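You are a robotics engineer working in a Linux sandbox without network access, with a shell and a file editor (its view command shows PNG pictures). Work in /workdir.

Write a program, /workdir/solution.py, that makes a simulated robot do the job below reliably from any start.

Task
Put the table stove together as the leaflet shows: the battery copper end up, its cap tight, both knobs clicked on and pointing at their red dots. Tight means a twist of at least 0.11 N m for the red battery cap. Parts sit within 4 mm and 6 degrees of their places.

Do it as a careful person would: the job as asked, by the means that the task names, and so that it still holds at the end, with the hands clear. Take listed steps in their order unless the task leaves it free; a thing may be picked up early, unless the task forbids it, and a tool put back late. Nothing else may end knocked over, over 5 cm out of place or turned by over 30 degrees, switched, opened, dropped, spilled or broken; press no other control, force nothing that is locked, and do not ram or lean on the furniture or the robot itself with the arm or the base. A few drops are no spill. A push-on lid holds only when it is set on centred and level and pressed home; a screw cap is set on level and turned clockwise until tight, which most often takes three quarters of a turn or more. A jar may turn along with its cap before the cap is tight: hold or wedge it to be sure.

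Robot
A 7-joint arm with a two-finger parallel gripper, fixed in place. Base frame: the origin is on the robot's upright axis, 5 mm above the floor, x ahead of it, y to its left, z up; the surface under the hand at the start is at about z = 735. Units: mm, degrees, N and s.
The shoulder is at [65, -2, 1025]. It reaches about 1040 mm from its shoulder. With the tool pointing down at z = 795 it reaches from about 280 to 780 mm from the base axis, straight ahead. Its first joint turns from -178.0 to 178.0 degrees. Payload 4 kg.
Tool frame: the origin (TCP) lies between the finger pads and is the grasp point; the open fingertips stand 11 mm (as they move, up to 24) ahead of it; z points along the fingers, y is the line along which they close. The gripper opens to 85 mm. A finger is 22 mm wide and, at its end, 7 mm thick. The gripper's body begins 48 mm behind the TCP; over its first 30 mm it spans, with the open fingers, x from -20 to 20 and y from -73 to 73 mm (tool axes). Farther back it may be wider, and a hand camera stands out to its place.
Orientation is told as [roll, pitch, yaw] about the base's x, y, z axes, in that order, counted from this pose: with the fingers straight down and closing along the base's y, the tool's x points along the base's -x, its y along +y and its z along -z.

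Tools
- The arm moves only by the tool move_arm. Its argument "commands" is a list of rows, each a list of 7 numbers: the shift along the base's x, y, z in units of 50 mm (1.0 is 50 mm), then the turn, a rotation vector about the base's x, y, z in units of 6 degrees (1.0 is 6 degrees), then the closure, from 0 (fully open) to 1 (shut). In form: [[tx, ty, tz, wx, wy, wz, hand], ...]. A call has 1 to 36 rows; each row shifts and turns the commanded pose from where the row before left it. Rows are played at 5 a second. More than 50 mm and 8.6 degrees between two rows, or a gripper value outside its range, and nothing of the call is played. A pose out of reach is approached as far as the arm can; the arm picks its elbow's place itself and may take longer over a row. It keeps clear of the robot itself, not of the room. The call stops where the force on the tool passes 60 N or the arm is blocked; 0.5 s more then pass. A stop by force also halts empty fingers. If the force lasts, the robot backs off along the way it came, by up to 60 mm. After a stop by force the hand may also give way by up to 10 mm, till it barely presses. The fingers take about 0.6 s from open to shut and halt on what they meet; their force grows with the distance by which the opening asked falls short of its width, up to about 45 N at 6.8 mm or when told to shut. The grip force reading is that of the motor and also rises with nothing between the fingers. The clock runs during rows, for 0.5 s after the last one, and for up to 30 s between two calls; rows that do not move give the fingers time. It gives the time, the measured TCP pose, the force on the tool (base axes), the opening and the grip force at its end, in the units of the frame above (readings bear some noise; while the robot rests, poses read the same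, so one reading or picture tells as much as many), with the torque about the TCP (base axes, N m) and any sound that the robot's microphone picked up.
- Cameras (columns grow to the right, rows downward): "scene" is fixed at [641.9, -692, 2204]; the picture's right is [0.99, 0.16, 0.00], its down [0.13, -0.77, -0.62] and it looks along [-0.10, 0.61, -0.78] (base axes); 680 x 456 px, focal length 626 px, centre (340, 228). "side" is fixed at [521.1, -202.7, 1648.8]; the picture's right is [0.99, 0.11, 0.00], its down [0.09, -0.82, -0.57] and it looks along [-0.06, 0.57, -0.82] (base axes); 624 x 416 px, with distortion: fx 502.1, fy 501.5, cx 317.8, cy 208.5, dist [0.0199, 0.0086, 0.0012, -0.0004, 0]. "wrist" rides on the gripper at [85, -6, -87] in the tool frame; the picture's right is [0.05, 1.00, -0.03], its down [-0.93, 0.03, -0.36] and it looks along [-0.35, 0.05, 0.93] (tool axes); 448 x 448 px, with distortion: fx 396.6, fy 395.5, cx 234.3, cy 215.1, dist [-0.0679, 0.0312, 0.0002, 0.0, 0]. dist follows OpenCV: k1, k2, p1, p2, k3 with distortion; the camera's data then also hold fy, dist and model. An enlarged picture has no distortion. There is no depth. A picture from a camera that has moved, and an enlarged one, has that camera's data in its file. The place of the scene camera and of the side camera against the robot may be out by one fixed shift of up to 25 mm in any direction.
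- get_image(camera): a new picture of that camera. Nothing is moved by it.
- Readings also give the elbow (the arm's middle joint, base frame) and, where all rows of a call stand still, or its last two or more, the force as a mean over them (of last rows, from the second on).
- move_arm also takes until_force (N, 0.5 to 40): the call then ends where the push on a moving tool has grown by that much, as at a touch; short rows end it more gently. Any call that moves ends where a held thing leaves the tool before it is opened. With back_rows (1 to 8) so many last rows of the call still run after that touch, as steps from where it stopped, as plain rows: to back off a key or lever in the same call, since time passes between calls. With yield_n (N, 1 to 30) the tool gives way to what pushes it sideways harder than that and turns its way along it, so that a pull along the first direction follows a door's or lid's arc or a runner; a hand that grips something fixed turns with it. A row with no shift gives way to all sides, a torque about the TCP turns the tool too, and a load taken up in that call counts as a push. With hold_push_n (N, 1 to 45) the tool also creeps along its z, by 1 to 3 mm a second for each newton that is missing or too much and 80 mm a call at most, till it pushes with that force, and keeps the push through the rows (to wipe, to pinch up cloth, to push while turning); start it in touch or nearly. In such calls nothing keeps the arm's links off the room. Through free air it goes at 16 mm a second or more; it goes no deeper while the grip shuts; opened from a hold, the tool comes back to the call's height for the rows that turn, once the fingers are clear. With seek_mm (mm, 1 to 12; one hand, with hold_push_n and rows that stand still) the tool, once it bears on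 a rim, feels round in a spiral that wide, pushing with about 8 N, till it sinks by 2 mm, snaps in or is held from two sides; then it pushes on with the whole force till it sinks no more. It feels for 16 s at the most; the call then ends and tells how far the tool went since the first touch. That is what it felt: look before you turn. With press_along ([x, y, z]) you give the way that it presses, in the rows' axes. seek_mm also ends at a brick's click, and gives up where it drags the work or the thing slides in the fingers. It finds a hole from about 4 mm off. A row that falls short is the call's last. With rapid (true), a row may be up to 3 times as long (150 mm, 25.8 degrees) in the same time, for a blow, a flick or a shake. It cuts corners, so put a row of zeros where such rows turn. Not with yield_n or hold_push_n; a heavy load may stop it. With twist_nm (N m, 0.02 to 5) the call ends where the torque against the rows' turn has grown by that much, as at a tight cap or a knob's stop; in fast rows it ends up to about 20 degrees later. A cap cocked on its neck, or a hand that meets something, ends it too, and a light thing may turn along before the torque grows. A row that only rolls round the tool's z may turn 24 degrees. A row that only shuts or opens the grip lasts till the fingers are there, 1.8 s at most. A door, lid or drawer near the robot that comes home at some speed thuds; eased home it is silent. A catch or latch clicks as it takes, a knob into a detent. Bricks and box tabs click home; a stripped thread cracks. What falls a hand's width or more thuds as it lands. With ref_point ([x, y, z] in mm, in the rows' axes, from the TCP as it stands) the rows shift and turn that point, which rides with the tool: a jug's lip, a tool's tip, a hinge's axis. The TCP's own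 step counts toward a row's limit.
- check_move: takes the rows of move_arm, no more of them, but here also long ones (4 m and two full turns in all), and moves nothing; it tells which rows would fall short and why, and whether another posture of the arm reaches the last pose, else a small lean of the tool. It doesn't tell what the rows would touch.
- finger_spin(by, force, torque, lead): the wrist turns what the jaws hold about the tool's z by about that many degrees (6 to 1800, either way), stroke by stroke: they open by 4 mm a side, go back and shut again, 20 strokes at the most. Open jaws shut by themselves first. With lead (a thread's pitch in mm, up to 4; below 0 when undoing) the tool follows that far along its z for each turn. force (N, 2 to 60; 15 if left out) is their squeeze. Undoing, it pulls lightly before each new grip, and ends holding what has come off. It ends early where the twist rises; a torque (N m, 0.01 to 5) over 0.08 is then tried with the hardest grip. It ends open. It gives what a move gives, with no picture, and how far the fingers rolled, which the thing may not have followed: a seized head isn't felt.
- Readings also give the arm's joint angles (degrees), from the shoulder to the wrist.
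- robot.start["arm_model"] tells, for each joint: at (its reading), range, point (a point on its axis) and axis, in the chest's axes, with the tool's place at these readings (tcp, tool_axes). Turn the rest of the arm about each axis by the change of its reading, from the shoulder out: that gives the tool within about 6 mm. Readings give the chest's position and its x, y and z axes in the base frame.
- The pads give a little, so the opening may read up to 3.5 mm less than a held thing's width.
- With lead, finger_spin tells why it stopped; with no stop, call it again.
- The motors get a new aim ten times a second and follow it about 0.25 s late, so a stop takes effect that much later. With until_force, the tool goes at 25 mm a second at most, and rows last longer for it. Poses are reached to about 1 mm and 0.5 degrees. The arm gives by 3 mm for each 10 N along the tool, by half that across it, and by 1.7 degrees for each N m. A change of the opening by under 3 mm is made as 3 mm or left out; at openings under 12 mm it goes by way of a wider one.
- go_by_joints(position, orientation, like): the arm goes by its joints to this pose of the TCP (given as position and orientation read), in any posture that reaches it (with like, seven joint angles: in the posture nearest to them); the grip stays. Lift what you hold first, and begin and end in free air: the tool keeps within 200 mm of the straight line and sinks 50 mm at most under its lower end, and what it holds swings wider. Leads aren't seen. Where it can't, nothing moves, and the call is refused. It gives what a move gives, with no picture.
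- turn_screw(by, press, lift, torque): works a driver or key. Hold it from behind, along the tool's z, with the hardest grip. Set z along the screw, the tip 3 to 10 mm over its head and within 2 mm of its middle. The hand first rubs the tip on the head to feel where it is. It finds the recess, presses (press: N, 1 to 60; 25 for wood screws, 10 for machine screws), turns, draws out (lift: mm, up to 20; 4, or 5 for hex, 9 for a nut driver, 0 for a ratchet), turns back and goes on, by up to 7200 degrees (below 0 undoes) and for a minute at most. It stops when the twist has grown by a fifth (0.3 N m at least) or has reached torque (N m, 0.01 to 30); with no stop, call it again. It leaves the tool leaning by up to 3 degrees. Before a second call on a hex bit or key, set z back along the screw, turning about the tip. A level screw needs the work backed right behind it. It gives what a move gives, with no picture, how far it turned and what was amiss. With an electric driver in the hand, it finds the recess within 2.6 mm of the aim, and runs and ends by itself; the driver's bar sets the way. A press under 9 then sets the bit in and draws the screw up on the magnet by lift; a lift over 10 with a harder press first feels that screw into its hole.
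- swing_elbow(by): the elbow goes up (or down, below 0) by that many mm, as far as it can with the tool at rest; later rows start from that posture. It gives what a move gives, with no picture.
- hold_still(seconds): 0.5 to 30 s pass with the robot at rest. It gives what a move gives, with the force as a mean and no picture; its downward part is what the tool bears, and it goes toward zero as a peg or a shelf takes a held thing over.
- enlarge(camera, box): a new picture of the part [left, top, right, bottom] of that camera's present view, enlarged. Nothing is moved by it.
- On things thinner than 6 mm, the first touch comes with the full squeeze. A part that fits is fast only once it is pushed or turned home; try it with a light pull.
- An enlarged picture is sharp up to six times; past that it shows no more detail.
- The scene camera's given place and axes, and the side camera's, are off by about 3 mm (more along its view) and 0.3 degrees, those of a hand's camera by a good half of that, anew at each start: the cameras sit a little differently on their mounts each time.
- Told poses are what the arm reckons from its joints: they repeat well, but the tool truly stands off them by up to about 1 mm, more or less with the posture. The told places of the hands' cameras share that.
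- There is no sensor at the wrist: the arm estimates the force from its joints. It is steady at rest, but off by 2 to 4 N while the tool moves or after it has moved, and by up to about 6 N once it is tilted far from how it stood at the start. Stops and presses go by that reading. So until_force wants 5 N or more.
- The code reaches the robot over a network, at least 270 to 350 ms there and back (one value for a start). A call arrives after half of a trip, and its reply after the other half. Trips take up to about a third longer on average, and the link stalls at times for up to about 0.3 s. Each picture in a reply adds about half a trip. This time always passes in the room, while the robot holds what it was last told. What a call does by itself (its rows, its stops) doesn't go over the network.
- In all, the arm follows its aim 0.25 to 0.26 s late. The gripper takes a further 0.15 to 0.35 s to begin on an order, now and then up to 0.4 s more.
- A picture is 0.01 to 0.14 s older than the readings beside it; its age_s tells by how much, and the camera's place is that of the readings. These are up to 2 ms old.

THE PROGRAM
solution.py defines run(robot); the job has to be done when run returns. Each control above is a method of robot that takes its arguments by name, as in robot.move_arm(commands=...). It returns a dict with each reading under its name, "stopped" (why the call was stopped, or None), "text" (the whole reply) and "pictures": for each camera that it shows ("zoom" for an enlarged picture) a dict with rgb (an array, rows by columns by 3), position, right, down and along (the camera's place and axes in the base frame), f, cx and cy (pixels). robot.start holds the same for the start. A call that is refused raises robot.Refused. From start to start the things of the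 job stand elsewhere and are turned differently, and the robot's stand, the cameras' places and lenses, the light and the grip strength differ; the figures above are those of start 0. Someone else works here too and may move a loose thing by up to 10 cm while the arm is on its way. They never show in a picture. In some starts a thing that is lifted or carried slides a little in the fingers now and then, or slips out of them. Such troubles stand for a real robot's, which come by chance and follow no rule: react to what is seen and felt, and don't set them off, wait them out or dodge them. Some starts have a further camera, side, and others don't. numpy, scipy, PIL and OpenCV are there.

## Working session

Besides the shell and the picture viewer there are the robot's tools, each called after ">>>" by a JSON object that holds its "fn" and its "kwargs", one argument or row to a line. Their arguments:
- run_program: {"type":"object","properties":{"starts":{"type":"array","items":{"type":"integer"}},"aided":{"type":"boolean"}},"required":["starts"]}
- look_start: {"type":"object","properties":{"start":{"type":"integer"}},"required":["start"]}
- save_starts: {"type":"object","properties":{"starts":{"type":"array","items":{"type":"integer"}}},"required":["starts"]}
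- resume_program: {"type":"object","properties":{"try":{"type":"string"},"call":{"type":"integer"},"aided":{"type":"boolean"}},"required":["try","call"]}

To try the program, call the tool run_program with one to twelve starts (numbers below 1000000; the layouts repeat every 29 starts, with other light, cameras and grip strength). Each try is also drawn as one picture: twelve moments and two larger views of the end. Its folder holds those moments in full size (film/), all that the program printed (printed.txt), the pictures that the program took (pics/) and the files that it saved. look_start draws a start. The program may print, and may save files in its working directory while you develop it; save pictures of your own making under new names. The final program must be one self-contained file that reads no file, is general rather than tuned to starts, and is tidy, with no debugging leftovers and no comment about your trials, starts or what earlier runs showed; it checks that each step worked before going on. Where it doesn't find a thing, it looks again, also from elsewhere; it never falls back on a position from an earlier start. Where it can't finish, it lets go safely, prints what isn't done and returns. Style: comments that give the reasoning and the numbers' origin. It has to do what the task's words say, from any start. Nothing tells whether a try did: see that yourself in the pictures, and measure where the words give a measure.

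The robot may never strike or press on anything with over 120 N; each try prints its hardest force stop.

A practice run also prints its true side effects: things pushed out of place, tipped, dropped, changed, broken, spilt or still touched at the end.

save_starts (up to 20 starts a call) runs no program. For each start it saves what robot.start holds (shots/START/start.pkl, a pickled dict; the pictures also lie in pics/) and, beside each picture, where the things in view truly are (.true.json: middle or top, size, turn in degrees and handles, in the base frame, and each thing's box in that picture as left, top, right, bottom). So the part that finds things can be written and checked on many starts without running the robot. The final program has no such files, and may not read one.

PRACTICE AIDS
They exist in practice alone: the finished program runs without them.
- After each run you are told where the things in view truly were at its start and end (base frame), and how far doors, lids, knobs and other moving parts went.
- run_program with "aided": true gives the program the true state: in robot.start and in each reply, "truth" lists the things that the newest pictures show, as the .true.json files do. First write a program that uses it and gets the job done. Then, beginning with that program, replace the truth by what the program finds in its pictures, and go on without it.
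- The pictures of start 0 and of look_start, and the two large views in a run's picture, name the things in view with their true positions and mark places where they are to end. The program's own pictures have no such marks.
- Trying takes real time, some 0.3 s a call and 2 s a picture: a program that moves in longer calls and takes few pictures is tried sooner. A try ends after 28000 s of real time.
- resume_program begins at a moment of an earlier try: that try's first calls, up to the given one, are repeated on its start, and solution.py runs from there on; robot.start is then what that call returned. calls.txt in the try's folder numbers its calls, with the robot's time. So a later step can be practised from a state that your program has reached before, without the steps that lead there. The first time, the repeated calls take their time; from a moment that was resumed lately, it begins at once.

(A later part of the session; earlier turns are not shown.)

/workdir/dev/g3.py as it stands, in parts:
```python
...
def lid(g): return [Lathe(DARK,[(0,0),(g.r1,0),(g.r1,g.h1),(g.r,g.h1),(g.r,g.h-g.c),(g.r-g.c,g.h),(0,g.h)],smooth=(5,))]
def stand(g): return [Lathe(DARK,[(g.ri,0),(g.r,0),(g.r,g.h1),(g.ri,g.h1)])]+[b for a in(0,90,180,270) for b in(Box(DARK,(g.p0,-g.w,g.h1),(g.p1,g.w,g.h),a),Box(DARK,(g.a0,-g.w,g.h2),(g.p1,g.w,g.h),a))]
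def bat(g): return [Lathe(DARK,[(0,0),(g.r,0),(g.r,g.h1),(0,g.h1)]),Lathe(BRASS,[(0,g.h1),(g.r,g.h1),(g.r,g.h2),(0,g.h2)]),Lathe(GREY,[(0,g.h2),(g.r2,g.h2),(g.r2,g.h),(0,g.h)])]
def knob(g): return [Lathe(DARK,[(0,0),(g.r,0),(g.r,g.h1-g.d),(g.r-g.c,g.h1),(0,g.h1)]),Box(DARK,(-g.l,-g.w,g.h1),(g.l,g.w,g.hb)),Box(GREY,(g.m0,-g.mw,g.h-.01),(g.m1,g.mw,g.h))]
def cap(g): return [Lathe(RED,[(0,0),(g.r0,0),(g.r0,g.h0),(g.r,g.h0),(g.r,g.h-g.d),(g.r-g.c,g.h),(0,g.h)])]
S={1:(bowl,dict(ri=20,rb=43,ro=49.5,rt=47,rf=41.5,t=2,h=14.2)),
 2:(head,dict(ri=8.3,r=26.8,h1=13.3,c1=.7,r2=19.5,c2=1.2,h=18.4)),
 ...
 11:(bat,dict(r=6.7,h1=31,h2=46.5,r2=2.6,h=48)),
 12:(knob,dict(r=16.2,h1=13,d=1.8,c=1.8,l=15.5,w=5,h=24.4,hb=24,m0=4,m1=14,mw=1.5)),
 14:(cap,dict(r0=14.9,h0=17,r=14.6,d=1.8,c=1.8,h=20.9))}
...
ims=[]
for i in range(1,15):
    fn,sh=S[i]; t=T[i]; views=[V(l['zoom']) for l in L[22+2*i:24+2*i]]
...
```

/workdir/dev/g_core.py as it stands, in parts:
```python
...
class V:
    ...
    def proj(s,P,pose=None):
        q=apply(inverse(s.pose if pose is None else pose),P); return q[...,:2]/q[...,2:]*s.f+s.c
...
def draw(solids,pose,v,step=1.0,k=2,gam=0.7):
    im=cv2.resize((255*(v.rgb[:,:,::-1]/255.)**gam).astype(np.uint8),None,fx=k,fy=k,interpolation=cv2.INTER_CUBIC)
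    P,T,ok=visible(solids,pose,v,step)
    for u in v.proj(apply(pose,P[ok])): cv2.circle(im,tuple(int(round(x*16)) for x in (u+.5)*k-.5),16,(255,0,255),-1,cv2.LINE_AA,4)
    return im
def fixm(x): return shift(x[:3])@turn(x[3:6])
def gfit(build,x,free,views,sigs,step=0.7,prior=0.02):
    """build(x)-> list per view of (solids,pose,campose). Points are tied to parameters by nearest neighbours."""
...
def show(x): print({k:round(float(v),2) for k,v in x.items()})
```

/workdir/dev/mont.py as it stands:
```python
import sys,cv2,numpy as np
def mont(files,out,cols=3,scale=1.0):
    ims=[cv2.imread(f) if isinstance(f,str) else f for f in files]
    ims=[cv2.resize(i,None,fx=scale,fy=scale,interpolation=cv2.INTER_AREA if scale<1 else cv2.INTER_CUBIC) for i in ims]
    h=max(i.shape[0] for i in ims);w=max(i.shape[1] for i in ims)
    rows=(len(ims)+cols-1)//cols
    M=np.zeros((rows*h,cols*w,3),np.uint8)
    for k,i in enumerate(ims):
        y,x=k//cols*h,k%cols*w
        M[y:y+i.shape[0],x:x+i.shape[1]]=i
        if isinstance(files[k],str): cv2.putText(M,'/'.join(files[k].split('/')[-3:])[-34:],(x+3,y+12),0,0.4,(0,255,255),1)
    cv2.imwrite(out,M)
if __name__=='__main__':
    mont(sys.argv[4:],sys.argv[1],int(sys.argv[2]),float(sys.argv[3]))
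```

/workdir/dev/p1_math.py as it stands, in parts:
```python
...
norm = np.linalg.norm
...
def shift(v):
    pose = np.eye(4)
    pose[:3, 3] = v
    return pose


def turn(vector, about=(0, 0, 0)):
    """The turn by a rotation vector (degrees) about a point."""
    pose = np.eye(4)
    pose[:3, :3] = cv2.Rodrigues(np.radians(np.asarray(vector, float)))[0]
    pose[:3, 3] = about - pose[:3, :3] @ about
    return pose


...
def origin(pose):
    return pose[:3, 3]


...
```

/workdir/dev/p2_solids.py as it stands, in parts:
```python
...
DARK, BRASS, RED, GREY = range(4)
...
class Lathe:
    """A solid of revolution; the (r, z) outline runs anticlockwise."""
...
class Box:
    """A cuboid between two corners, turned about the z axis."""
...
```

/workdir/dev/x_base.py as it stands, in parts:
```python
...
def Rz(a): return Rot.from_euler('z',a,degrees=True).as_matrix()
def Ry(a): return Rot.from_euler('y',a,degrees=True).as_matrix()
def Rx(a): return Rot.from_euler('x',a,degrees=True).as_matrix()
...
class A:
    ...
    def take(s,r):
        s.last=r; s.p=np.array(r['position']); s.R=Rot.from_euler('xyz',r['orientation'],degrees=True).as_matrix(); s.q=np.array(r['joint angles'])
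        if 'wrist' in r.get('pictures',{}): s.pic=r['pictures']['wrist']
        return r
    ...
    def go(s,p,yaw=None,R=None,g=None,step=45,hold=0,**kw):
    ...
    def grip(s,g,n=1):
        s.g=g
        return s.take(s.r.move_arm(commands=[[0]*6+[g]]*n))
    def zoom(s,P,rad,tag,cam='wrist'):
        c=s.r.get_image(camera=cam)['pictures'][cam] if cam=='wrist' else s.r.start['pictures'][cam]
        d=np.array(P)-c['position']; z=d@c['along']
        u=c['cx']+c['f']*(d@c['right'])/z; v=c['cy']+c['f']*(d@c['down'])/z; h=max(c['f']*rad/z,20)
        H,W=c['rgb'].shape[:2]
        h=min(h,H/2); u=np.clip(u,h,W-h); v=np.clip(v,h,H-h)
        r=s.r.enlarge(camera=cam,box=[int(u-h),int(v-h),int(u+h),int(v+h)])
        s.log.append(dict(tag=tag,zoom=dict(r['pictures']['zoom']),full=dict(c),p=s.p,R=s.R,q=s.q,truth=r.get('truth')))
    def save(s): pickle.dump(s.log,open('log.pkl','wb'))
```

View /tmp/a.png

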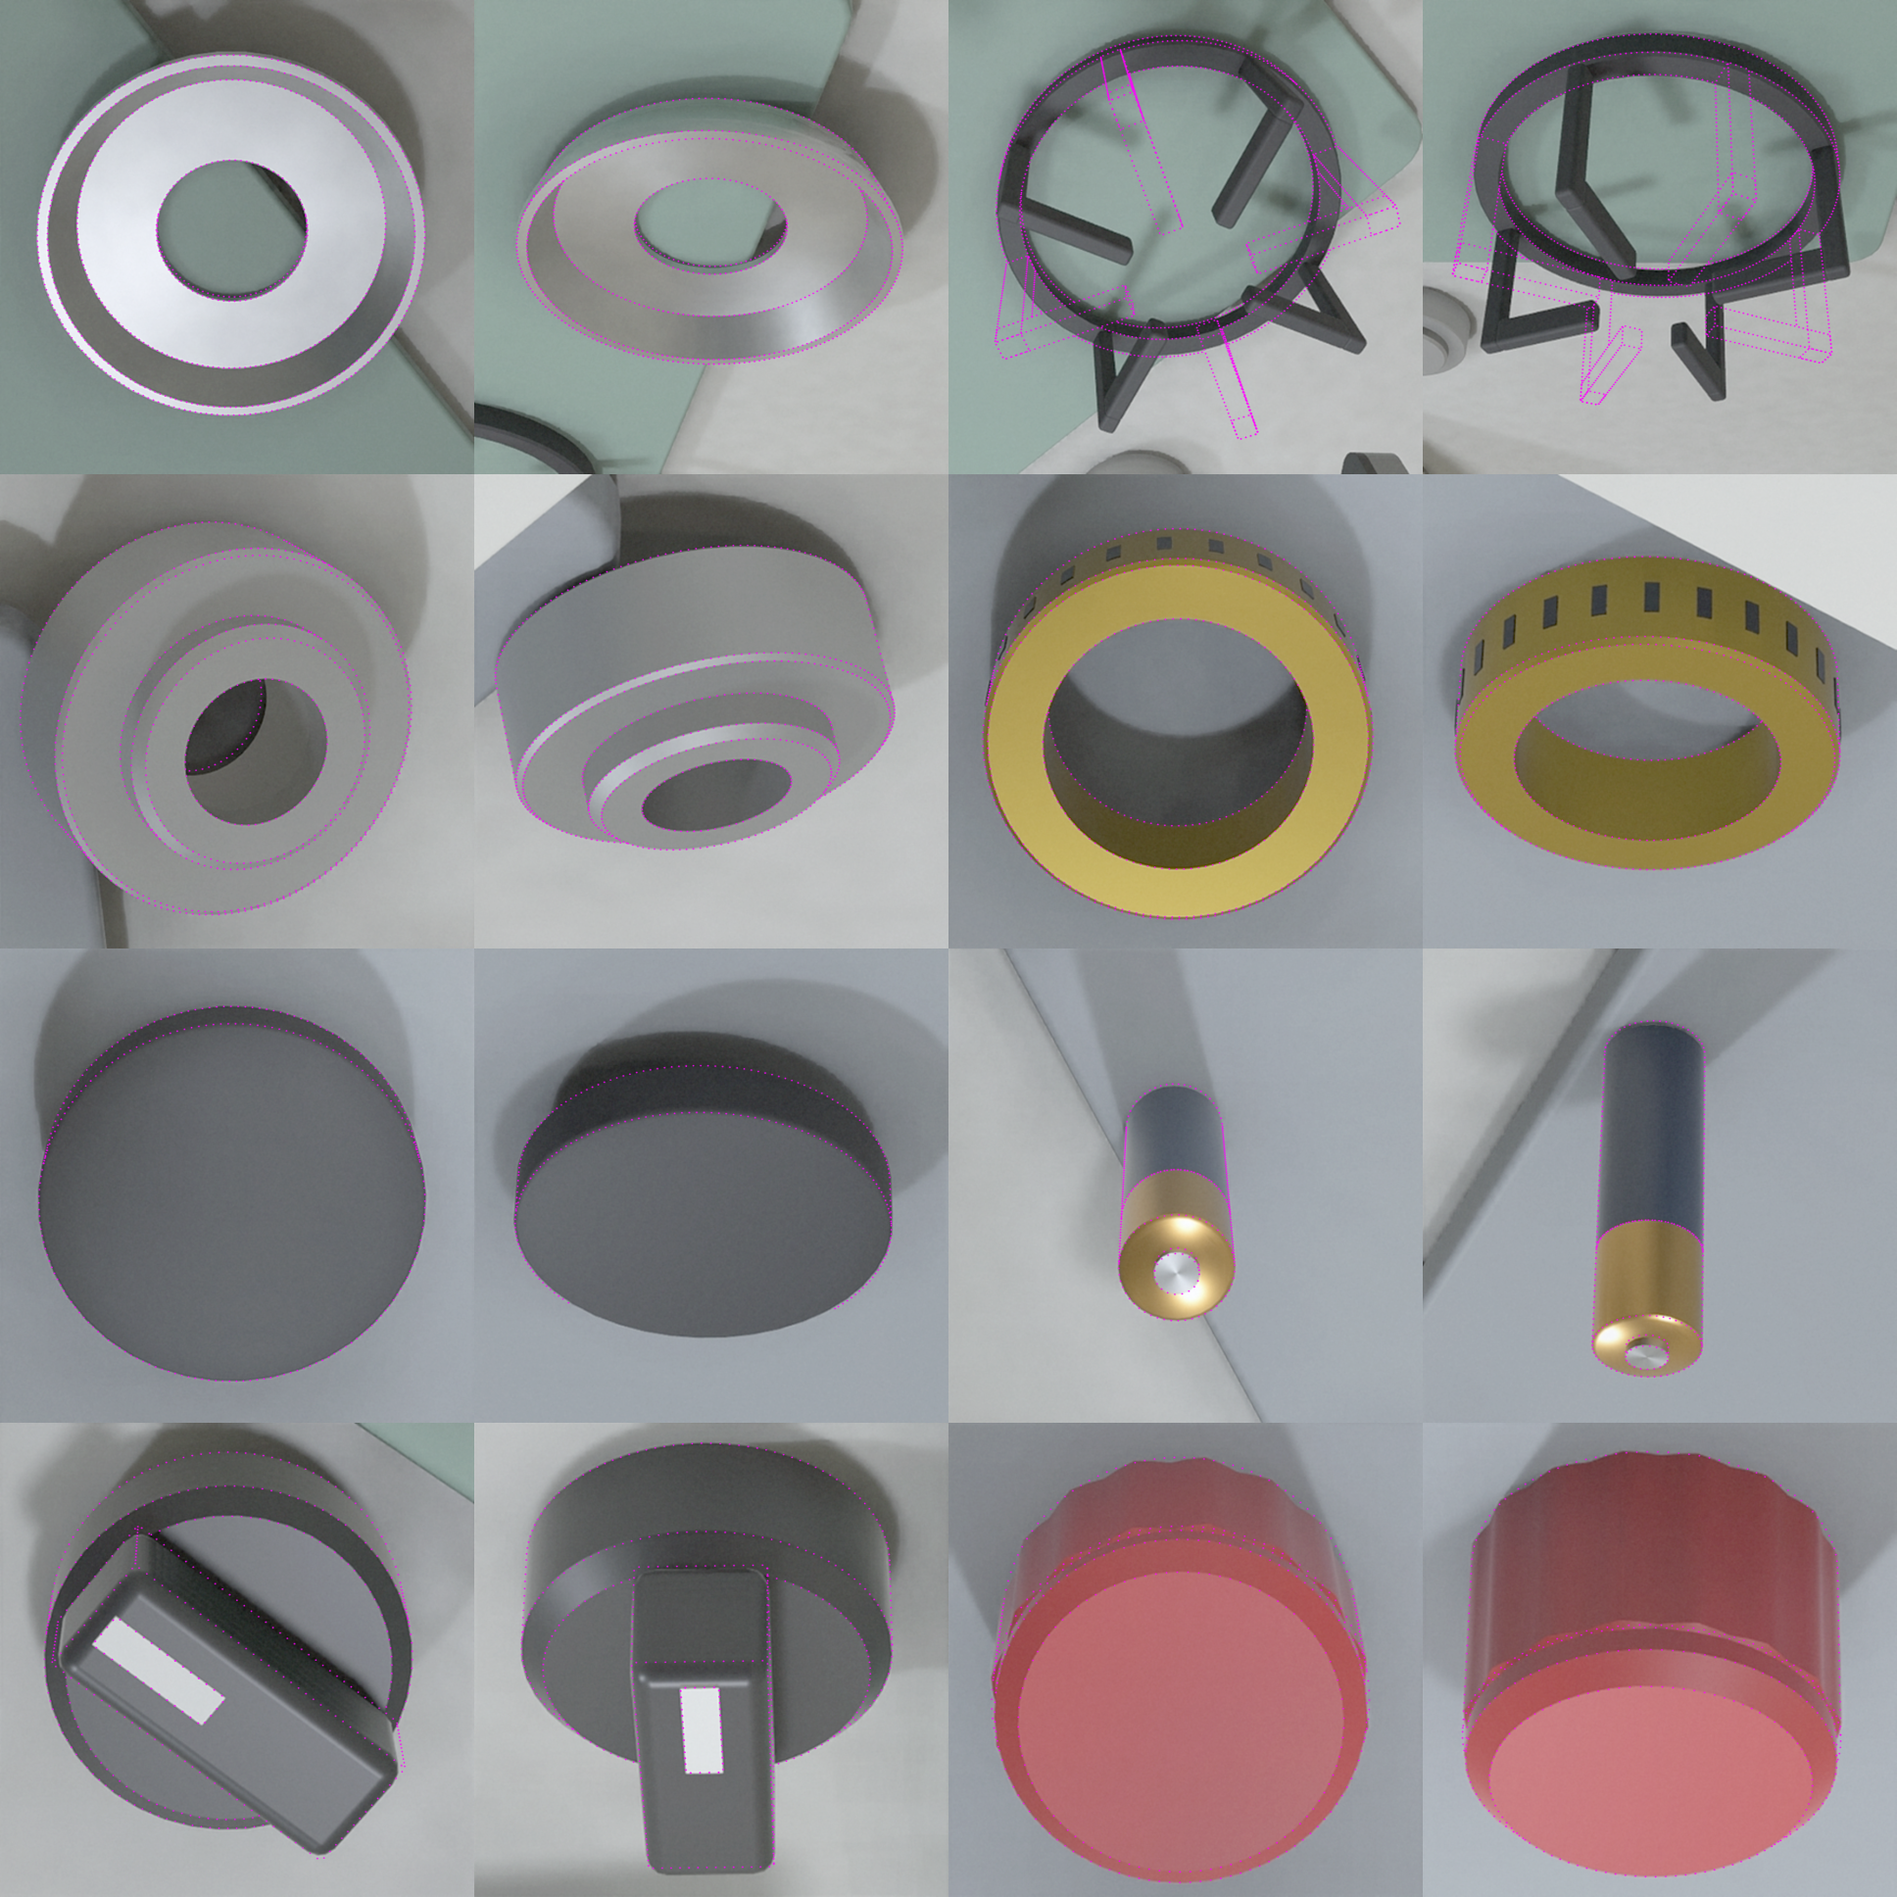

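```bash
cd /workdir; cat dev/x_base.py > solution.py; cat >> solution.py <<'E'
def run(robot):
    a=A(robot)
    def s(t): r=a.last; print(t,r['time_s'],r['position'],r['orientation'],r['force'],r['torque'],r['finger_gap'],r['gripper_force'],r['stopped'],[k for k in r if k not in robot.start and 'allow' not in k])
    def raw(rows,**k): return a.take(robot.move_arm(commands=rows,**k))
    S=lambda x,y,z: np.array([390.9,443.5,795.8])+Rz(-42)@[x,y,z]
    for yaw,tilt in((-42,0),(-132,-25),(-222,0),(-312,-25)):
        R=Rz(yaw)@Ry(tilt)
        a.go(S(80,-75,0)+R@[0,0,100],R=R,yaw=0)
        a.zoom(S(118.5,-74,6),20,'well');a.zoom(S(44.5,-70,4),22,'sp')
        a.go(S(74,28,0)+R@[0,0,100],R=R,yaw=0);a.zoom(S(74,28.5,8),26,'jet')
    a.go(S(0,30,70),yaw=-132)
    for g in (0,.2,.35,.5,.65,.8,.9,1):
        a.grip(g); s(g); a.log.append(dict(tag='fing',zoom=dict(robot.enlarge(camera='wrist',box=[0,0,448,448])['pictures']['zoom']),p=a.p,R=a.R,gap=a.last['finger_gap']))
    for d in (0,0,.2,.2,.2,.2,.2,-.2,-.2,-.2,-.2,-.2,1,-1):
        raw([[d/50,0,0,0,0,0,1]]); s(d)
    a.go(S(0,30,35)); s('above')
    a.go(S(0,30,10),step=2,until_force=6); s('touch'); print(a.last['text'])
    raw([[0,0,0,0,0,0,1]]*2); s('still')
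    for k in range(4): raw([[0,0,.02,0,0,0,1]]+[[0,0,0,0,0,0,1]]*2); s('up1')
    raw([[0,0,0,0,0,0,1]]*8,hold_push_n=15); s('push'); print(a.last['text'])
    raw([[0,0,0,0,0,0,1]]*2); s('still')
    raw([[0,0,.4,0,0,0,1]]); s('up20')
    a.go([480,150,1000],yaw=-175)
    for yaw,g in((-175,0),(-85,0),(-85,.6)):
        a.go([480,150,1100],R=Rx(-50)@Rz(yaw),g=g,yaw=0,hold=3); a.zoom(a.p+a.R@[0,0,70],130,'hand','side')
    R=Rz(-60)@Ry(0)
    R=Rz(48)@Ry(-50)@Rz(-90)
    a.go(S(60,190,120),R=R,g=0,yaw=0)
    for b in ([0,0,448,448],):
        a.log.append(dict(tag='leaf',zoom=dict(robot.enlarge(camera='wrist',box=b)['pictures']['zoom'])))
    a.log.append(dict(tag='leaf',zoom=dict(robot.enlarge(camera='side',box=[370,110,460,185])['pictures']['zoom'])))
    a.save()
E
```

```text
(no output)
```

>>> {"fn": "run_program", "kwargs": {
  "starts": [0],
  "aided": true
}}

```text
start 0: the program ran to its end; ended at 111 s after 83 calls; force stops 0; side effects: none; picture: runs/006_start0/film.png
truly, at the start (base frame, mm): table stove middle [391.0, 444.0, 775.0], turned -42.0 degrees; drip bowl middle [2.0, 669.0, 751.0], turned -124.0 degrees; large burner head middle [321.0, 735.0, 744.0], turned -135.0 degrees; large flame ring middle [219.0, 573.0, 750.0], turned -161.0 degrees; large burner lid middle [115.0, 548.0, 751.0], turned -47.0 degrees; iron pot stand middle [171.0, 742.0, 772.0], turned 111.0 degrees; drip bowl middle [699.0, 192.0, 751.0], turned -109.0 degrees; small burner head middle [654.0, 443.0, 749.0], turned 157.0 degrees; small flame ring middle [581.0, 329.0, 750.0], turned 68.0 degrees; small burner lid middle [564.0, 246.0, 751.0], turned -76.0 degrees; iron pot stand middle [793.0, 336.0, 769.0], turned -44.0 degrees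; battery middle [496.0, 167.0, 768.0], turned -118.0 degrees; stove knob middle [156.0, 425.0, 747.0], turned 130.0 degrees; stove knob middle [447.0, 203.0, 756.0], turned -161.0 degrees; red battery cap middle [609.0, 101.0, 755.0], turned 139.0 degrees; green draining board middle [136.0, 631.0, 739.0], turned -45.0 degrees
truly, at the end (base frame, mm): table stove middle [391.0, 444.0, 775.0], turned -42.0 degrees; drip bowl middle [2.0, 669.0, 751.0], turned -124.0 degrees; large burner head middle [321.0, 735.0, 744.0], turned -135.0 degrees; large flame ring middle [219.0, 573.0, 750.0], turned -161.0 degrees; large burner lid middle [115.0, 548.0, 751.0], turned -47.0 degrees; iron pot stand middle [171.0, 742.0, 772.0], turned 111.0 degrees; drip bowl middle [699.0, 192.0, 751.0], turned -109.0 degrees; small burner head middle [654.0, 443.0, 749.0], turned 157.0 degrees; small flame ring middle [581.0, 329.0, 750.0], turned 68.0 degrees; small burner lid middle [564.0, 246.0, 751.0], turned -76.0 degrees; iron pot stand middle [793.0, 336.0, 769.0], turned -44.0 degrees; battery middle [496.0, 167.0, 768.0], turned -118.0 degrees; stove knob middle [156.0, 425.0, 747.0], turned 130.0 degrees; stove knob middle [447.0, 203.0, 756.0], turned -161.0 degrees; red battery cap middle [609.0, 101.0, 755.0], turned 139.0 degrees; table stove leaflet middle [613.0, 705.0, 861.0], turned -39.0 degrees
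1, -1.1, 0.2] [0.17, 0.0, -0.08] 0.0 35.8 None []
-1 73.2 [411.5, 465.0, 866.0] [-0.1, 0.0, -132.3] [-0.1, -1.1, 0.2] [0.16, 0.01, -0.06] 0.0 36.3 None []
above 74.3 [410.4, 465.9, 831.4] [-0.1, 0.0, -132.3] [-3.1, -0.6, -0.1] [0.03, -0.52, -0.03] 0.0 35.8 None []
touch 77.1 [410.6, 465.8, 818.0] [-0.1, 0.0, -132.3] [-1.9, 0.3, 2.0] [-0.11, -0.24, 0.01] 0.0 35.9 stopped in row 9: the force on the tool changed by as much as was asked; the commanded pose now lies on the row's line, as far along as the tool got ['stopped in row 9']
time_s: 77.1
position: [410.6, 465.8, 818.0]
orientation: [-0.1, 0.0, -132.3]
force: [-1.9, 0.3, 2.0]
torque: [-0.11, -0.24, 0.01]
finger_gap: 0.0
gripper_force: 35.9
joint angles: [50.5, 49.6, -4.5, 73.4, 3.9, 57.1, -7.9]
elbow: [268.1, 244.1, 1298.1]
joints allow a turn about the tool's z of: [200.0, -220.0]
chest position: [-0.1, -0.0, 1024.9]
chest axes: [[1.0, 0.0, 0.0], [0.0, 1.0, 0.0], [0.0, 0.0, 1.0]]
stopped in row 9: the force on the tool changed by as much as was asked; the commanded pose now lies on the row's line, as far along as the tool got
still 78.4 [410.6, 465.8, 818.0] [-0.1, 0.0, -132.3] [-1.7, 0.6, 1.1] [-0.09, -0.23, 0.0] 0.0 36.4 None ['mean force']
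up1 79.9 [410.9, 465.9, 818.9] [-0.1, 0.0, -132.3] [-1.0, 0.4, 0.5] [-0.04, -0.11, -0.02] 0.0 36.6 None ['mean force']
up1 81.4 [410.8, 465.8, 820.0] [-0.1, 0.0, -132.3] [-1.2, 0.6, 0.4] [-0.05, -0.2, 0.01] 0.0 36.2 None ['mean force']
up1 83.0 [410.8, 465.7, 820.9] [-0.1, 0.0, -132.3] [-1.2, 0.0, 0.4] [-0.01, -0.22, 0.03] 0.0 36.3 None ['mean force']
up1 84.4 [410.9, 465.8, 821.9] [-0.1, 0.0, -132.3] [-1.7, 0.1, -0.2] [-0.02, -0.31, 0.0] 0.0 36.1 None ['mean force']
push 87.0 [410.9, 465.9, 817.7] [-0.1, 0.0, -132.3] [-4.1, -1.6, 14.8] [-0.32, -0.1, 0.02] 0.0 36.1 None ['mean force']
time_s: 87.0
position: [410.9, 465.9, 817.7]
orientation: [-0.1, 0.0, -132.3]
force: [-4.1, -1.6, 14.8]
mean force: [-3.8, -1.45, 12.72]
torque: [-0.32, -0.1, 0.02]
finger_gap: 0.0
gripper_force: 36.1
joint angles: [50.5, 49.7, -4.5, 73.3, 3.9, 57.1, -7.9]
elbow: [267.8, 243.9, 1296.9]
joints allow a turn about the tool's z of: [200.0, -220.0]
chest position: [-0.3, -0.3, 1024.9]
chest axes: [[1.0, 0.0, 0.0003], [0.0, 1.0, 0.0003], [-0.0003, -0.0003, 1.0]]
still 88.3 [410.9, 465.9, 817.7] [-0.1, 0.0, -132.3] [-4.0, -1.7, 14.8] [-0.34, -0.07, 0.02] 0.0 36.6 None ['mean force']
up20 89.4 [410.6, 465.2, 828.1] [-0.1, -0.1, -132.3] [-2.3, 0.8, 0.5] [-0.24, -0.41, -0.05] 0.0 36.3 None []
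```

```bash
cd /workdir; head -22 runs/006_start0/printed.txt; python3 - <<'E'
import pickle,sys,cv2
sys.path.insert(0,'dev')
from mont import mont
L=pickle.load(open('runs/006_start0/log.pkl','rb'))
ims=[l['zoom']['rgb'][:,:,::-1].copy() for l in L]
mont([ims[i] for i in (0,3,9,1,4,5,12,14,15,16,17,19)],'/tmp/a.png',6,0.7);mont(ims[20:],'/tmp/b.png',3,1)
E
```

```text
0 42.8 [411.0, 465.1, 866.1] [-0.1, 0.0, -132.3] [0.1, -0.7, 0.1] [0.11, 0.04, -0.04] 85.1 0.0 None ['mean force']
0.2 45.3 [411.0, 465.1, 866.1] [-0.1, 0.0, -132.3] [0.0, -0.7, 0.2] [0.13, 0.03, -0.04] 68.4 0.1 None ['mean force']
0.35 47.4 [411.0, 465.1, 866.1] [-0.1, 0.0, -132.3] [0.0, -0.7, 0.1] [0.11, 0.02, -0.04] 55.1 0.0 None ['mean force']
0.5 49.4 [411.0, 465.1, 866.1] [-0.1, 0.0, -132.3] [0.0, -0.7, 0.1] [0.11, 0.02, -0.05] 42.6 0.1 None ['mean force']
0.65 51.5 [411.0, 465.1, 866.1] [-0.1, 0.0, -132.3] [0.1, -0.8, 0.1] [0.14, 0.05, -0.05] 30.4 0.1 None ['mean force']
0.8 53.3 [411.0, 465.1, 866.1] [-0.1, 0.0, -132.3] [0.0, -0.9, 0.1] [0.15, 0.04, -0.05] 17.1 0.1 None ['mean force']
0.9 55.4 [411.0, 465.1, 866.1] [-0.1, 0.0, -132.3] [0.0, -0.8, 0.1] [0.14, 0.03, -0.03] 8.4 0.0 None ['mean force']
1 57.2 [411.0, 465.1, 866.1] [-0.1, 0.0, -132.3] [-0.1, -0.8, 0.1] [0.15, 0.02, -0.04] 0.0 36.2 None ['mean force']
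0 58.9 [411.0, 465.1, 866.1] [-0.1, 0.0, -132.3] [-0.1, -0.9, 0.1] [0.15, 0.02, -0.04] 0.0 35.9 None ['mean force']
0 60.0 [411.0, 465.1, 866.1] [-0.1, 0.0, -132.3] [-0.1, -0.8, 0.1] [0.14, 0.01, -0.04] 0.0 36.4 None ['mean force']
0.2 61.1 [411.0, 465.1, 866.1] [-0.1, 0.0, -132.3] [-0.1, -0.8, 0.1] [0.14, 0.01, -0.04] 0.0 36.3 None []
0.2 62.3 [411.0, 465.1, 866.1] [-0.1, 0.0, -132.3] [-0.1, -0.8, 0.1] [0.14, 0.02, -0.04] 0.0 36.1 None []
0.2 63.4 [411.0, 465.1, 866.1] [-0.1, 0.0, -132.3] [-0.1, -0.8, 0.1] [0.14, 0.02, -0.04] 0.0 36.2 None []
0.2 64.5 [412.1, 465.1, 866.3] [-0.1, 0.0, -132.3] [-0.6, -0.7, 0.1] [0.09, -0.1, -0.05] 0.0 35.8 None []
0.2 65.6 [412.0, 465.2, 866.4] [-0.1, 0.0, -132.3] [-0.7, -0.7, 0.1] [0.09, -0.11, -0.05] 0.0 35.6 None []
-0.2 66.7 [412.0, 465.2, 866.3] [-0.1, 0.0, -132.3] [-0.6, -0.6, 0.1] [0.08, -0.1, -0.07] 0.0 36.9 None []
-0.2 67.7 [412.0, 465.2, 866.3] [-0.1, 0.0, -132.3] [-0.6, -0.6, 0.1] [0.08, -0.1, -0.05] 0.0 35.7 None []
-0.2 68.8 [411.1, 464.8, 865.9] [-0.1, -0.1, -132.3] [-0.5, -0.8, 0.3] [0.08, -0.07, -0.07] 0.0 36.1 None []
-0.2 69.9 [411.5, 465.0, 865.9] [-0.1, 0.0, -132.3] [0.0, -1.1, 0.2] [0.15, 0.01, -0.08] 0.0 36.3 None []
-0.2 71.0 [411.5, 465.0, 866.1] [-0.1, 0.0, -132.3] [-0.1, -1.1, 0.3] [0.17, -0.01, -0.08] 0.0 36.4 None []
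1 72.1 [411.5, 465.0, 866.0] [-0.1, 0.0, -132.3] [-0.1, -1.1, 0.2] [0.17, 0.0, -0.08] 0.0 35.8 None []
-1 73.2 [411.5, 465.0, 866.0] [-0.1, 0.0, -132.3] [-0.1, -1.1, 0.2] [0.16, 0.01, -0.06] 0.0 36.3 None []
```

View /tmp/a.png

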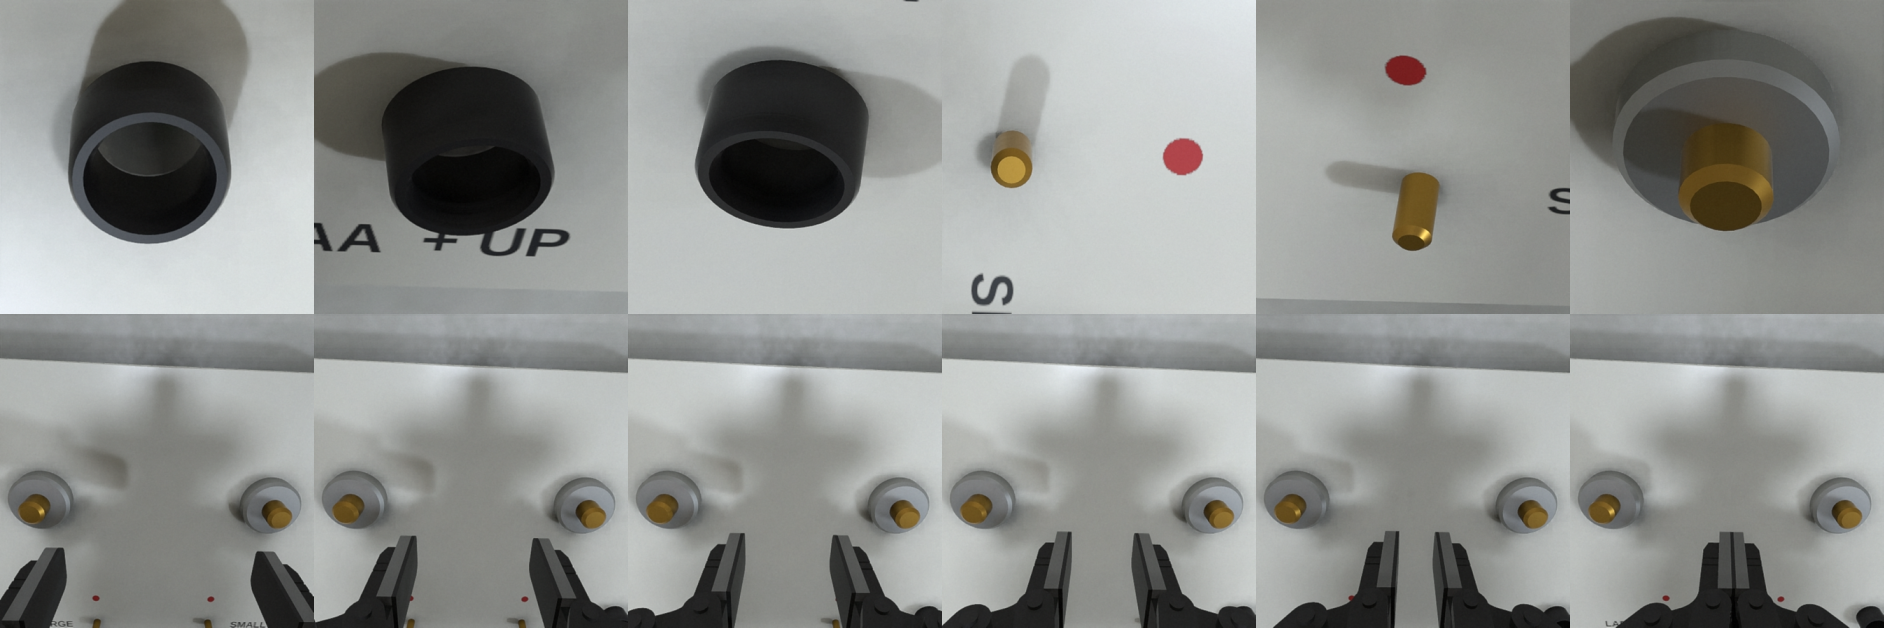

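View /tmp/b.png

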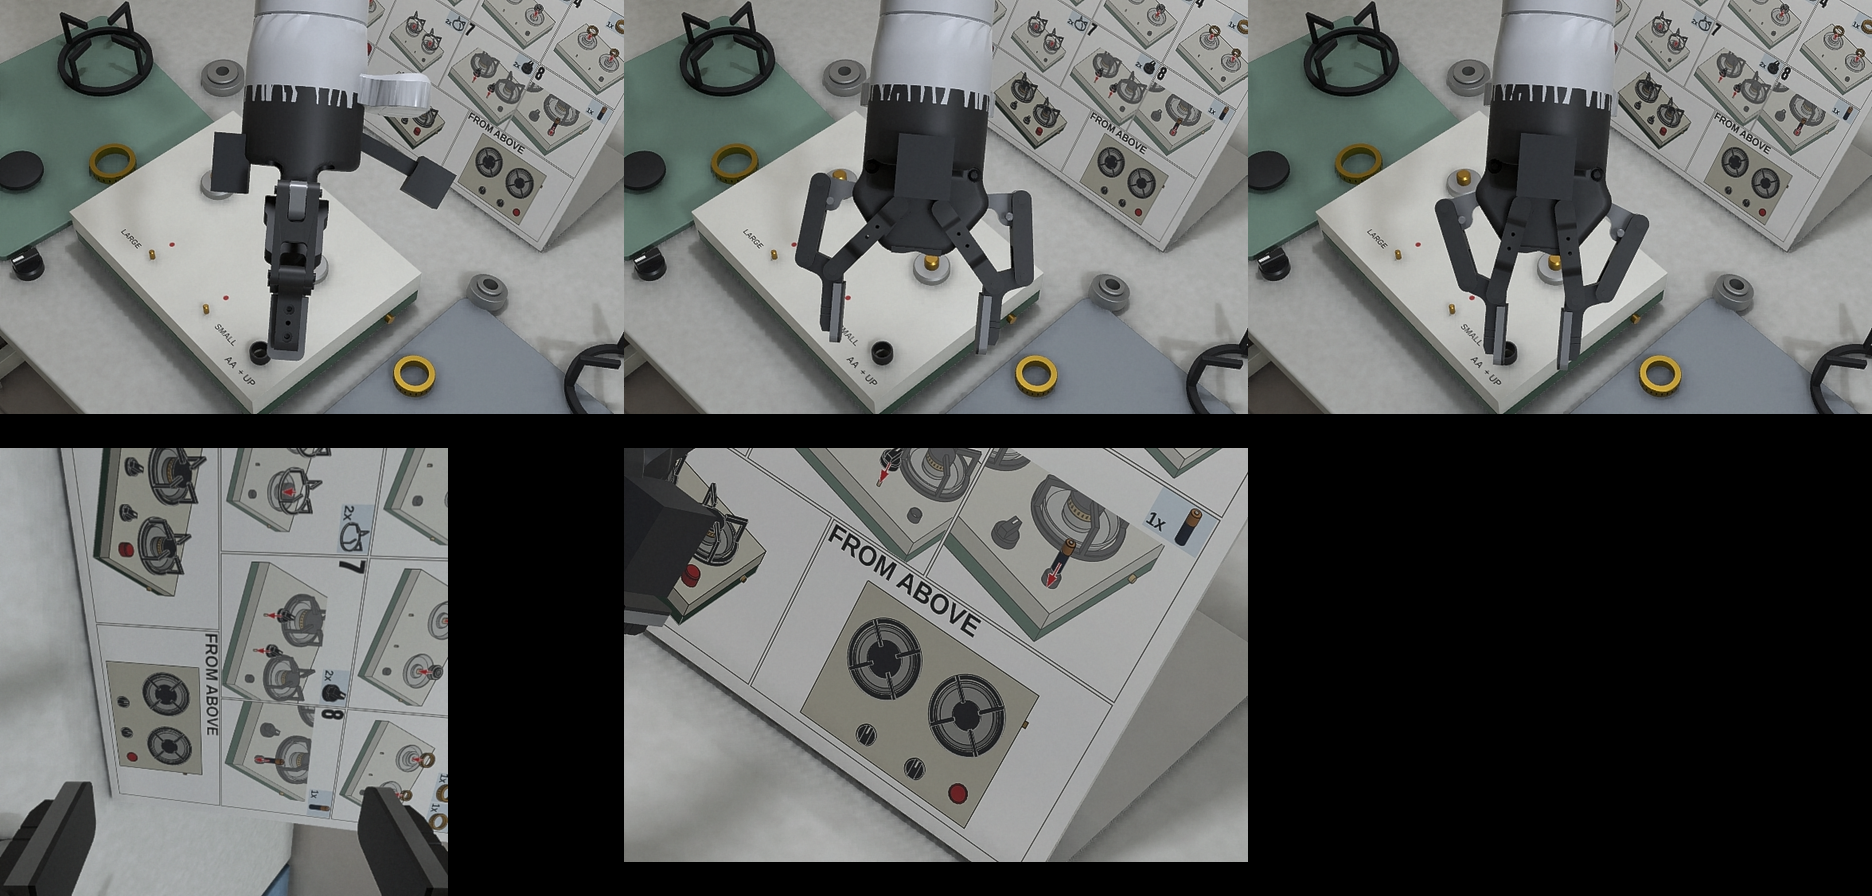

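```bash
cd /workdir/dev; cat > g4.py <<'E'
from g_core import *
L=pickle.load(open('/workdir/runs/006_start0/log.pkl','rb'))
views=[V(l['zoom']) for l in L[:12]]
x=dict(x=390.9,y=443.5,z=795.83,yaw=-42,bx=74.1,by=28.5,br=19.1,bh=9.4,bc=2,bd=2,jr=7.5,jh=20.8,jc=1.9,jd=1.9,sx=44.5,sy=-81.6,sr=2.8,sh=11,sc=.9,sd=.9,wx=118.5,wy=-74,wr=10.3,wi=8.6,wh=12,dy=-57,dr=2.5)
for j in range(6): x[f'c{j}']=[.65,-.5,0,0,0,-.2][j]
for i in range(8):
    for j in range(3): x[f'p{i}{j}']=0
def build(x):
    g=type('g',(),x); so=[]
    for sg in(1,):
        so+=[Lathe(GREY,[(0,0),(g.br,0),(g.br,g.bh-g.bd),(g.br-g.bc,g.bh),(0,g.bh)],(sg*g.bx,g.by)),
             Lathe(BRASS,[(0,g.bh),(g.jr,g.bh),(g.jr,g.jh-g.jd),(g.jr-g.jc,g.jh),(0,g.jh)],(sg*g.bx,g.by)),
             Lathe(BRASS,[(0,0),(g.sr,0),(g.sr,g.sh-g.sd),(g.sr-g.sc,g.sh),(0,g.sh)],(sg*g.sx,g.sy)),
             Lathe(RED,[(0,0),(g.dr,0),(0,.05)],(sg*g.sx,g.dy))]
    so.append(Lathe(DARK,[(g.wi,0),(g.wr,0),(g.wr,g.wh),(g.wi,g.wh)],(g.wx,g.wy),smooth=(0,)))
    po=shift([g.x,g.y,g.z])@turn(Z*g.yaw)
    return [(so,po,shift([x[f'p{k//3*2+(k%3==2)}{j}'] for j in range(3)])@v.told@fixm([x[f'c{i}'] for i in range(6)])) for k,v in enumerate(views)]
cs=[k for k in x if k[0]=='c']+['x','y','z','yaw']; ps=[k for k in x if k[0]=='p']
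x,w,r=gfit(build,x,cs,views,[1,1,.7,.7,.5,.5,.3,.3],.7,prior=.3);show({k:x[k] for k in cs});print(w,r)
x,w,r=gfit(build,x,ps,views,[.5,.5,.3,.3,.2],.7,prior=1);print(w,r)
free=[k for k in x if k not in cs+['bx','by','sx','sy']]
x,w,r=gfit(build,x,free,views,[.3,.3,.2,.2,.2,.15,.15],.7,prior=1); show(x);print(w,r)
B=build(x); ims=[draw(*B[i][:2],views[i],gam=.5) for i in (0,3,4)]
F=fixm([x[f'c{i}'] for i in range(6)])
for l in L[12:20]:
    v=V(l['zoom']); Tt=shift(l['p']);Tt[:3,:3]=l['R']@np.diag([-1,1,-1]); gap=l['gap']
    tip=11+np.sqrt(57.5**2-(gap/2-5.5)**2)-44
    def b2(x):
        g=type('g',(),x)
        return [([Box(DARK,(-g.w,g.y+s*g.g,g.tip-37.5),(g.w,g.y+s*(g.g+g.t),g.tip)) for s in(-1,1)],Tt,v.told@F)]
    y,w,r=gfit(b2,dict(w=11,y=0,g=gap/2,tip=tip,t=4),['y','g','tip','t'],[v],[1,1,.7,.5,.5,.3]); print(gap,round(tip,2),round(w,2),end=' ');show(y)
    if gap in(85.1,42.6,8.4): ims.append(draw(*b2(y)[0][:2],v,gam=.5))
mont(ims,'/tmp/a.png',3,0.65)
for l in L[20:23]:
    v=V(l['zoom']); print('ppm',v.f/norm(l['p']+l['R']@[0,0,70]-origin(v.pose)),v.proj(l['p']),v.proj(l['p']+l['R']@[0,0,100]),v.proj(l['p']+l['R']@[-85,-6,87]))
E
python3 g4.py; sed -i 's/for i in range(1,15):/for i in (5,10,12,13,1,6):/; s/for a in(0,90,180,270) for b/for a in(45,135,225,315) for b/; s/\[(0,0),(g.r,0),(g.r,g.h1-g.d)/[(0,0),(g.r0,0),(g.r,g.h1-g.d)/; s/dict(r=16.2,h1=13/dict(r0=16.2,r=16.2,h1=12.3/; s#/tmp/a.png#/tmp/b.png#; s/ri=20,rb=43,ro=49.5,rt=47,rf=41.5,t=2,/ri=20.1,rb=44.8,ro=49.1,rt=46.5,rf=41,t=2.8,/' g3.py; python3 g3.py
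```

```text
{'c0': 1.17, 'c1': -0.09, 'c2': 0.47, 'c3': 0.12, 'c4': -0.25, 'c5': -0.63, 'x': 391.23, 'y': 443.65, 'z': 794.04, 'yaw': -42.09}
0.5558756012124249 0.19184675950404678
0.6026091833174608 0.11002952200622262
{'x': 391.23, 'y': 443.65, 'z': 794.04, 'yaw': -42.09, 'bx': 74.1, 'by': 28.5, 'br': 19.02, 'bh': 9.52, 'bc': 1.91, 'bd': 1.93, 'jr': 7.58, 'jh': 20.93, 'jc': 1.91, 'jd': 1.93, 'sx': 44.5, 'sy': -81.6, 'sr': 2.84, 'sh': 10.55, 'sc': 0.92, 'sd': 1.04, 'wx': 118.87, 'wy': -73.47, 'wr': 10.4, 'wi': 8.51, 'wh': 11.49, 'dy': -56.83, 'dr': 2.71, 'c0': 1.17, 'c1': -0.09, 'c2': 0.47, 'c3': 0.12, 'c4': -0.25, 'c5': -0.63, 'p00': 0.52, 'p01': 0.86, 'p02': 0.37, 'p10': -0.4, 'p11': 0.05, 'p12': 0.29, 'p20': 0.83, 'p21': 0.41, 'p22': -0.13, 'p30': 0.01, 'p31': -0.23, 'p32': -0.05, 'p40': 0.56, 'p41': 0.78, 'p42': -0.33, 'p50': -0.01, 'p51': -0.05, 'p52': 0.49, 'p60': 0.2, 'p61': 0.39, 'p62': 0.3, 'p70': -0.23, 'p71': -0.67, 'p72': 0.61}
0.6400467920194796 0.06634621061295723
85.1 10.97 0.38 {'w': 11.0, 'y': 0.55, 'g': 42.94, 'tip': 12.33, 't': 5.29}
68.4 16.83 0.3 {'w': 11.0, 'y': 0.65, 'g': 34.68, 'tip': 18.38, 't': 5.49}
55.1 20.1 0.46 {'w': 11.0, 'y': 0.21, 'g': 28.19, 'tip': 20.65, 't': 4.99}
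42.6 22.29 0.49 {'w': 11.0, 'y': 0.18, 'g': 21.74, 'tip': 22.75, 't': 5.06}
30.4 23.68 0.48 {'w': 11.0, 'y': 0.12, 'g': 15.81, 'tip': 23.92, 't': 4.99}
17.1 24.42 0.41 {'w': 11.0, 'y': 0.14, 'g': 9.35, 'tip': 24.53, 't': 3.57}
8.4 24.49 0.51 {'w': 11.0, 'y': 0.87, 'g': 4.31, 'tip': 24.43, 't': 2.23}
0.0 24.24 0.31 {'w': 11.0, 'y': -0.23, 'g': -0.5, 'tip': 24.23, 't': 5.05}
ppm 1.5866302050302867 [304.81 318.07] [316.89 159.91] [448.61 191.03]
ppm 1.5855962153726368 [303.03 317.64] [316.44 159.66] [302.58 180.53]
ppm 1.5863320779274361 [302.87 317.37] [315.48 159.26] [302.9  180.21]
iron pot stand [171.0, 742.0, 772.0] 111.0 0.56 0.19
{'ri': 51.15, 'r': 58.81, 'h1': 8.16, 'p0': 52.06, 'p1': 58.87, 'w': 2.23, 'h': 55.3, 'h2': 45.92, 'a0': 19.42, 'X': 171.25, 'Y': 740.8, 'Z': 772.74, 'tx': 0.0, 'ty': 0.0, 'yaw': 111.09, 'cx': -0.11}
iron pot stand [793.0, 336.0, 769.0] -44.0 0.57 0.19
{'ri': 51.6, 'r': 58.94, 'h1': 8.03, 'p0': 52.38, 'p1': 58.75, 'w': 2.6, 'h': 55.3, 'h2': 46.89, 'a0': 19.28, 'X': 792.65, 'Y': 334.97, 'Z': 769.07, 'tx': -5.39, 'ty': 4.13, 'yaw': -44.43, 'cx': -0.51}
stove knob [156.0, 425.0, 747.0] 130.0 0.7 0.08
{'r0': 16.23, 'r': 16.28, 'h1': 12.36, 'd': 2.31, 'c': 1.99, 'l': 14.55, 'w': 5.56, 'h': 24.4, 'hb': 22.68, 'm0': 1.76, 'm1': 13.33, 'mw': 1.58, 'X': 156.33, 'Y': 424.54, 'Z': 747.46, 'tx': 0.0, 'ty': 0.0, 'yaw': 220.07, 'cx': -0.25}
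stove knob [447.0, 203.0, 756.0] -161.0 0.66 0.07
{'r0': 16.25, 'r': 16.24, 'h1': 12.13, 'd': 2.27, 'c': 1.97, 'l': 14.18, 'w': 5.55, 'h': 24.4, 'hb': 23.28, 'm0': 1.77, 'm1': 13.76, 'mw': 1.58, 'X': 446.81, 'Y': 202.01, 'Z': 757.46, 'tx': 0.0, 'ty': 0.0, 'yaw': -70.35, 'cx': -0.12}
drip bowl [2.0, 669.0, 751.0] -124.0 0.78 0.07
{'ri': 20.09, 'rb': 44.83, 'ro': 49.06, 'rt': 46.56, 'rf': 40.94, 't': 2.76, 'h': 14.2, 'X': 1.92, 'Y': 668.03, 'Z': 751.65, 'tx': 0.0, 'ty': 0.0, 'yaw': -124.0, 'cx': -0.36}
drip bowl [699.0, 192.0, 751.0] -109.0 0.75 0.08
{'ri': 20.06, 'rb': 44.72, 'ro': 48.93, 'rt': 46.45, 'rf': 40.79, 't': 2.86, 'h': 14.2, 'X': 698.28, 'Y': 190.89, 'Z': 752.63, 'tx': 0.0, 'ty': 0.0, 'yaw': -109.0, 'cx': -0.17}
```

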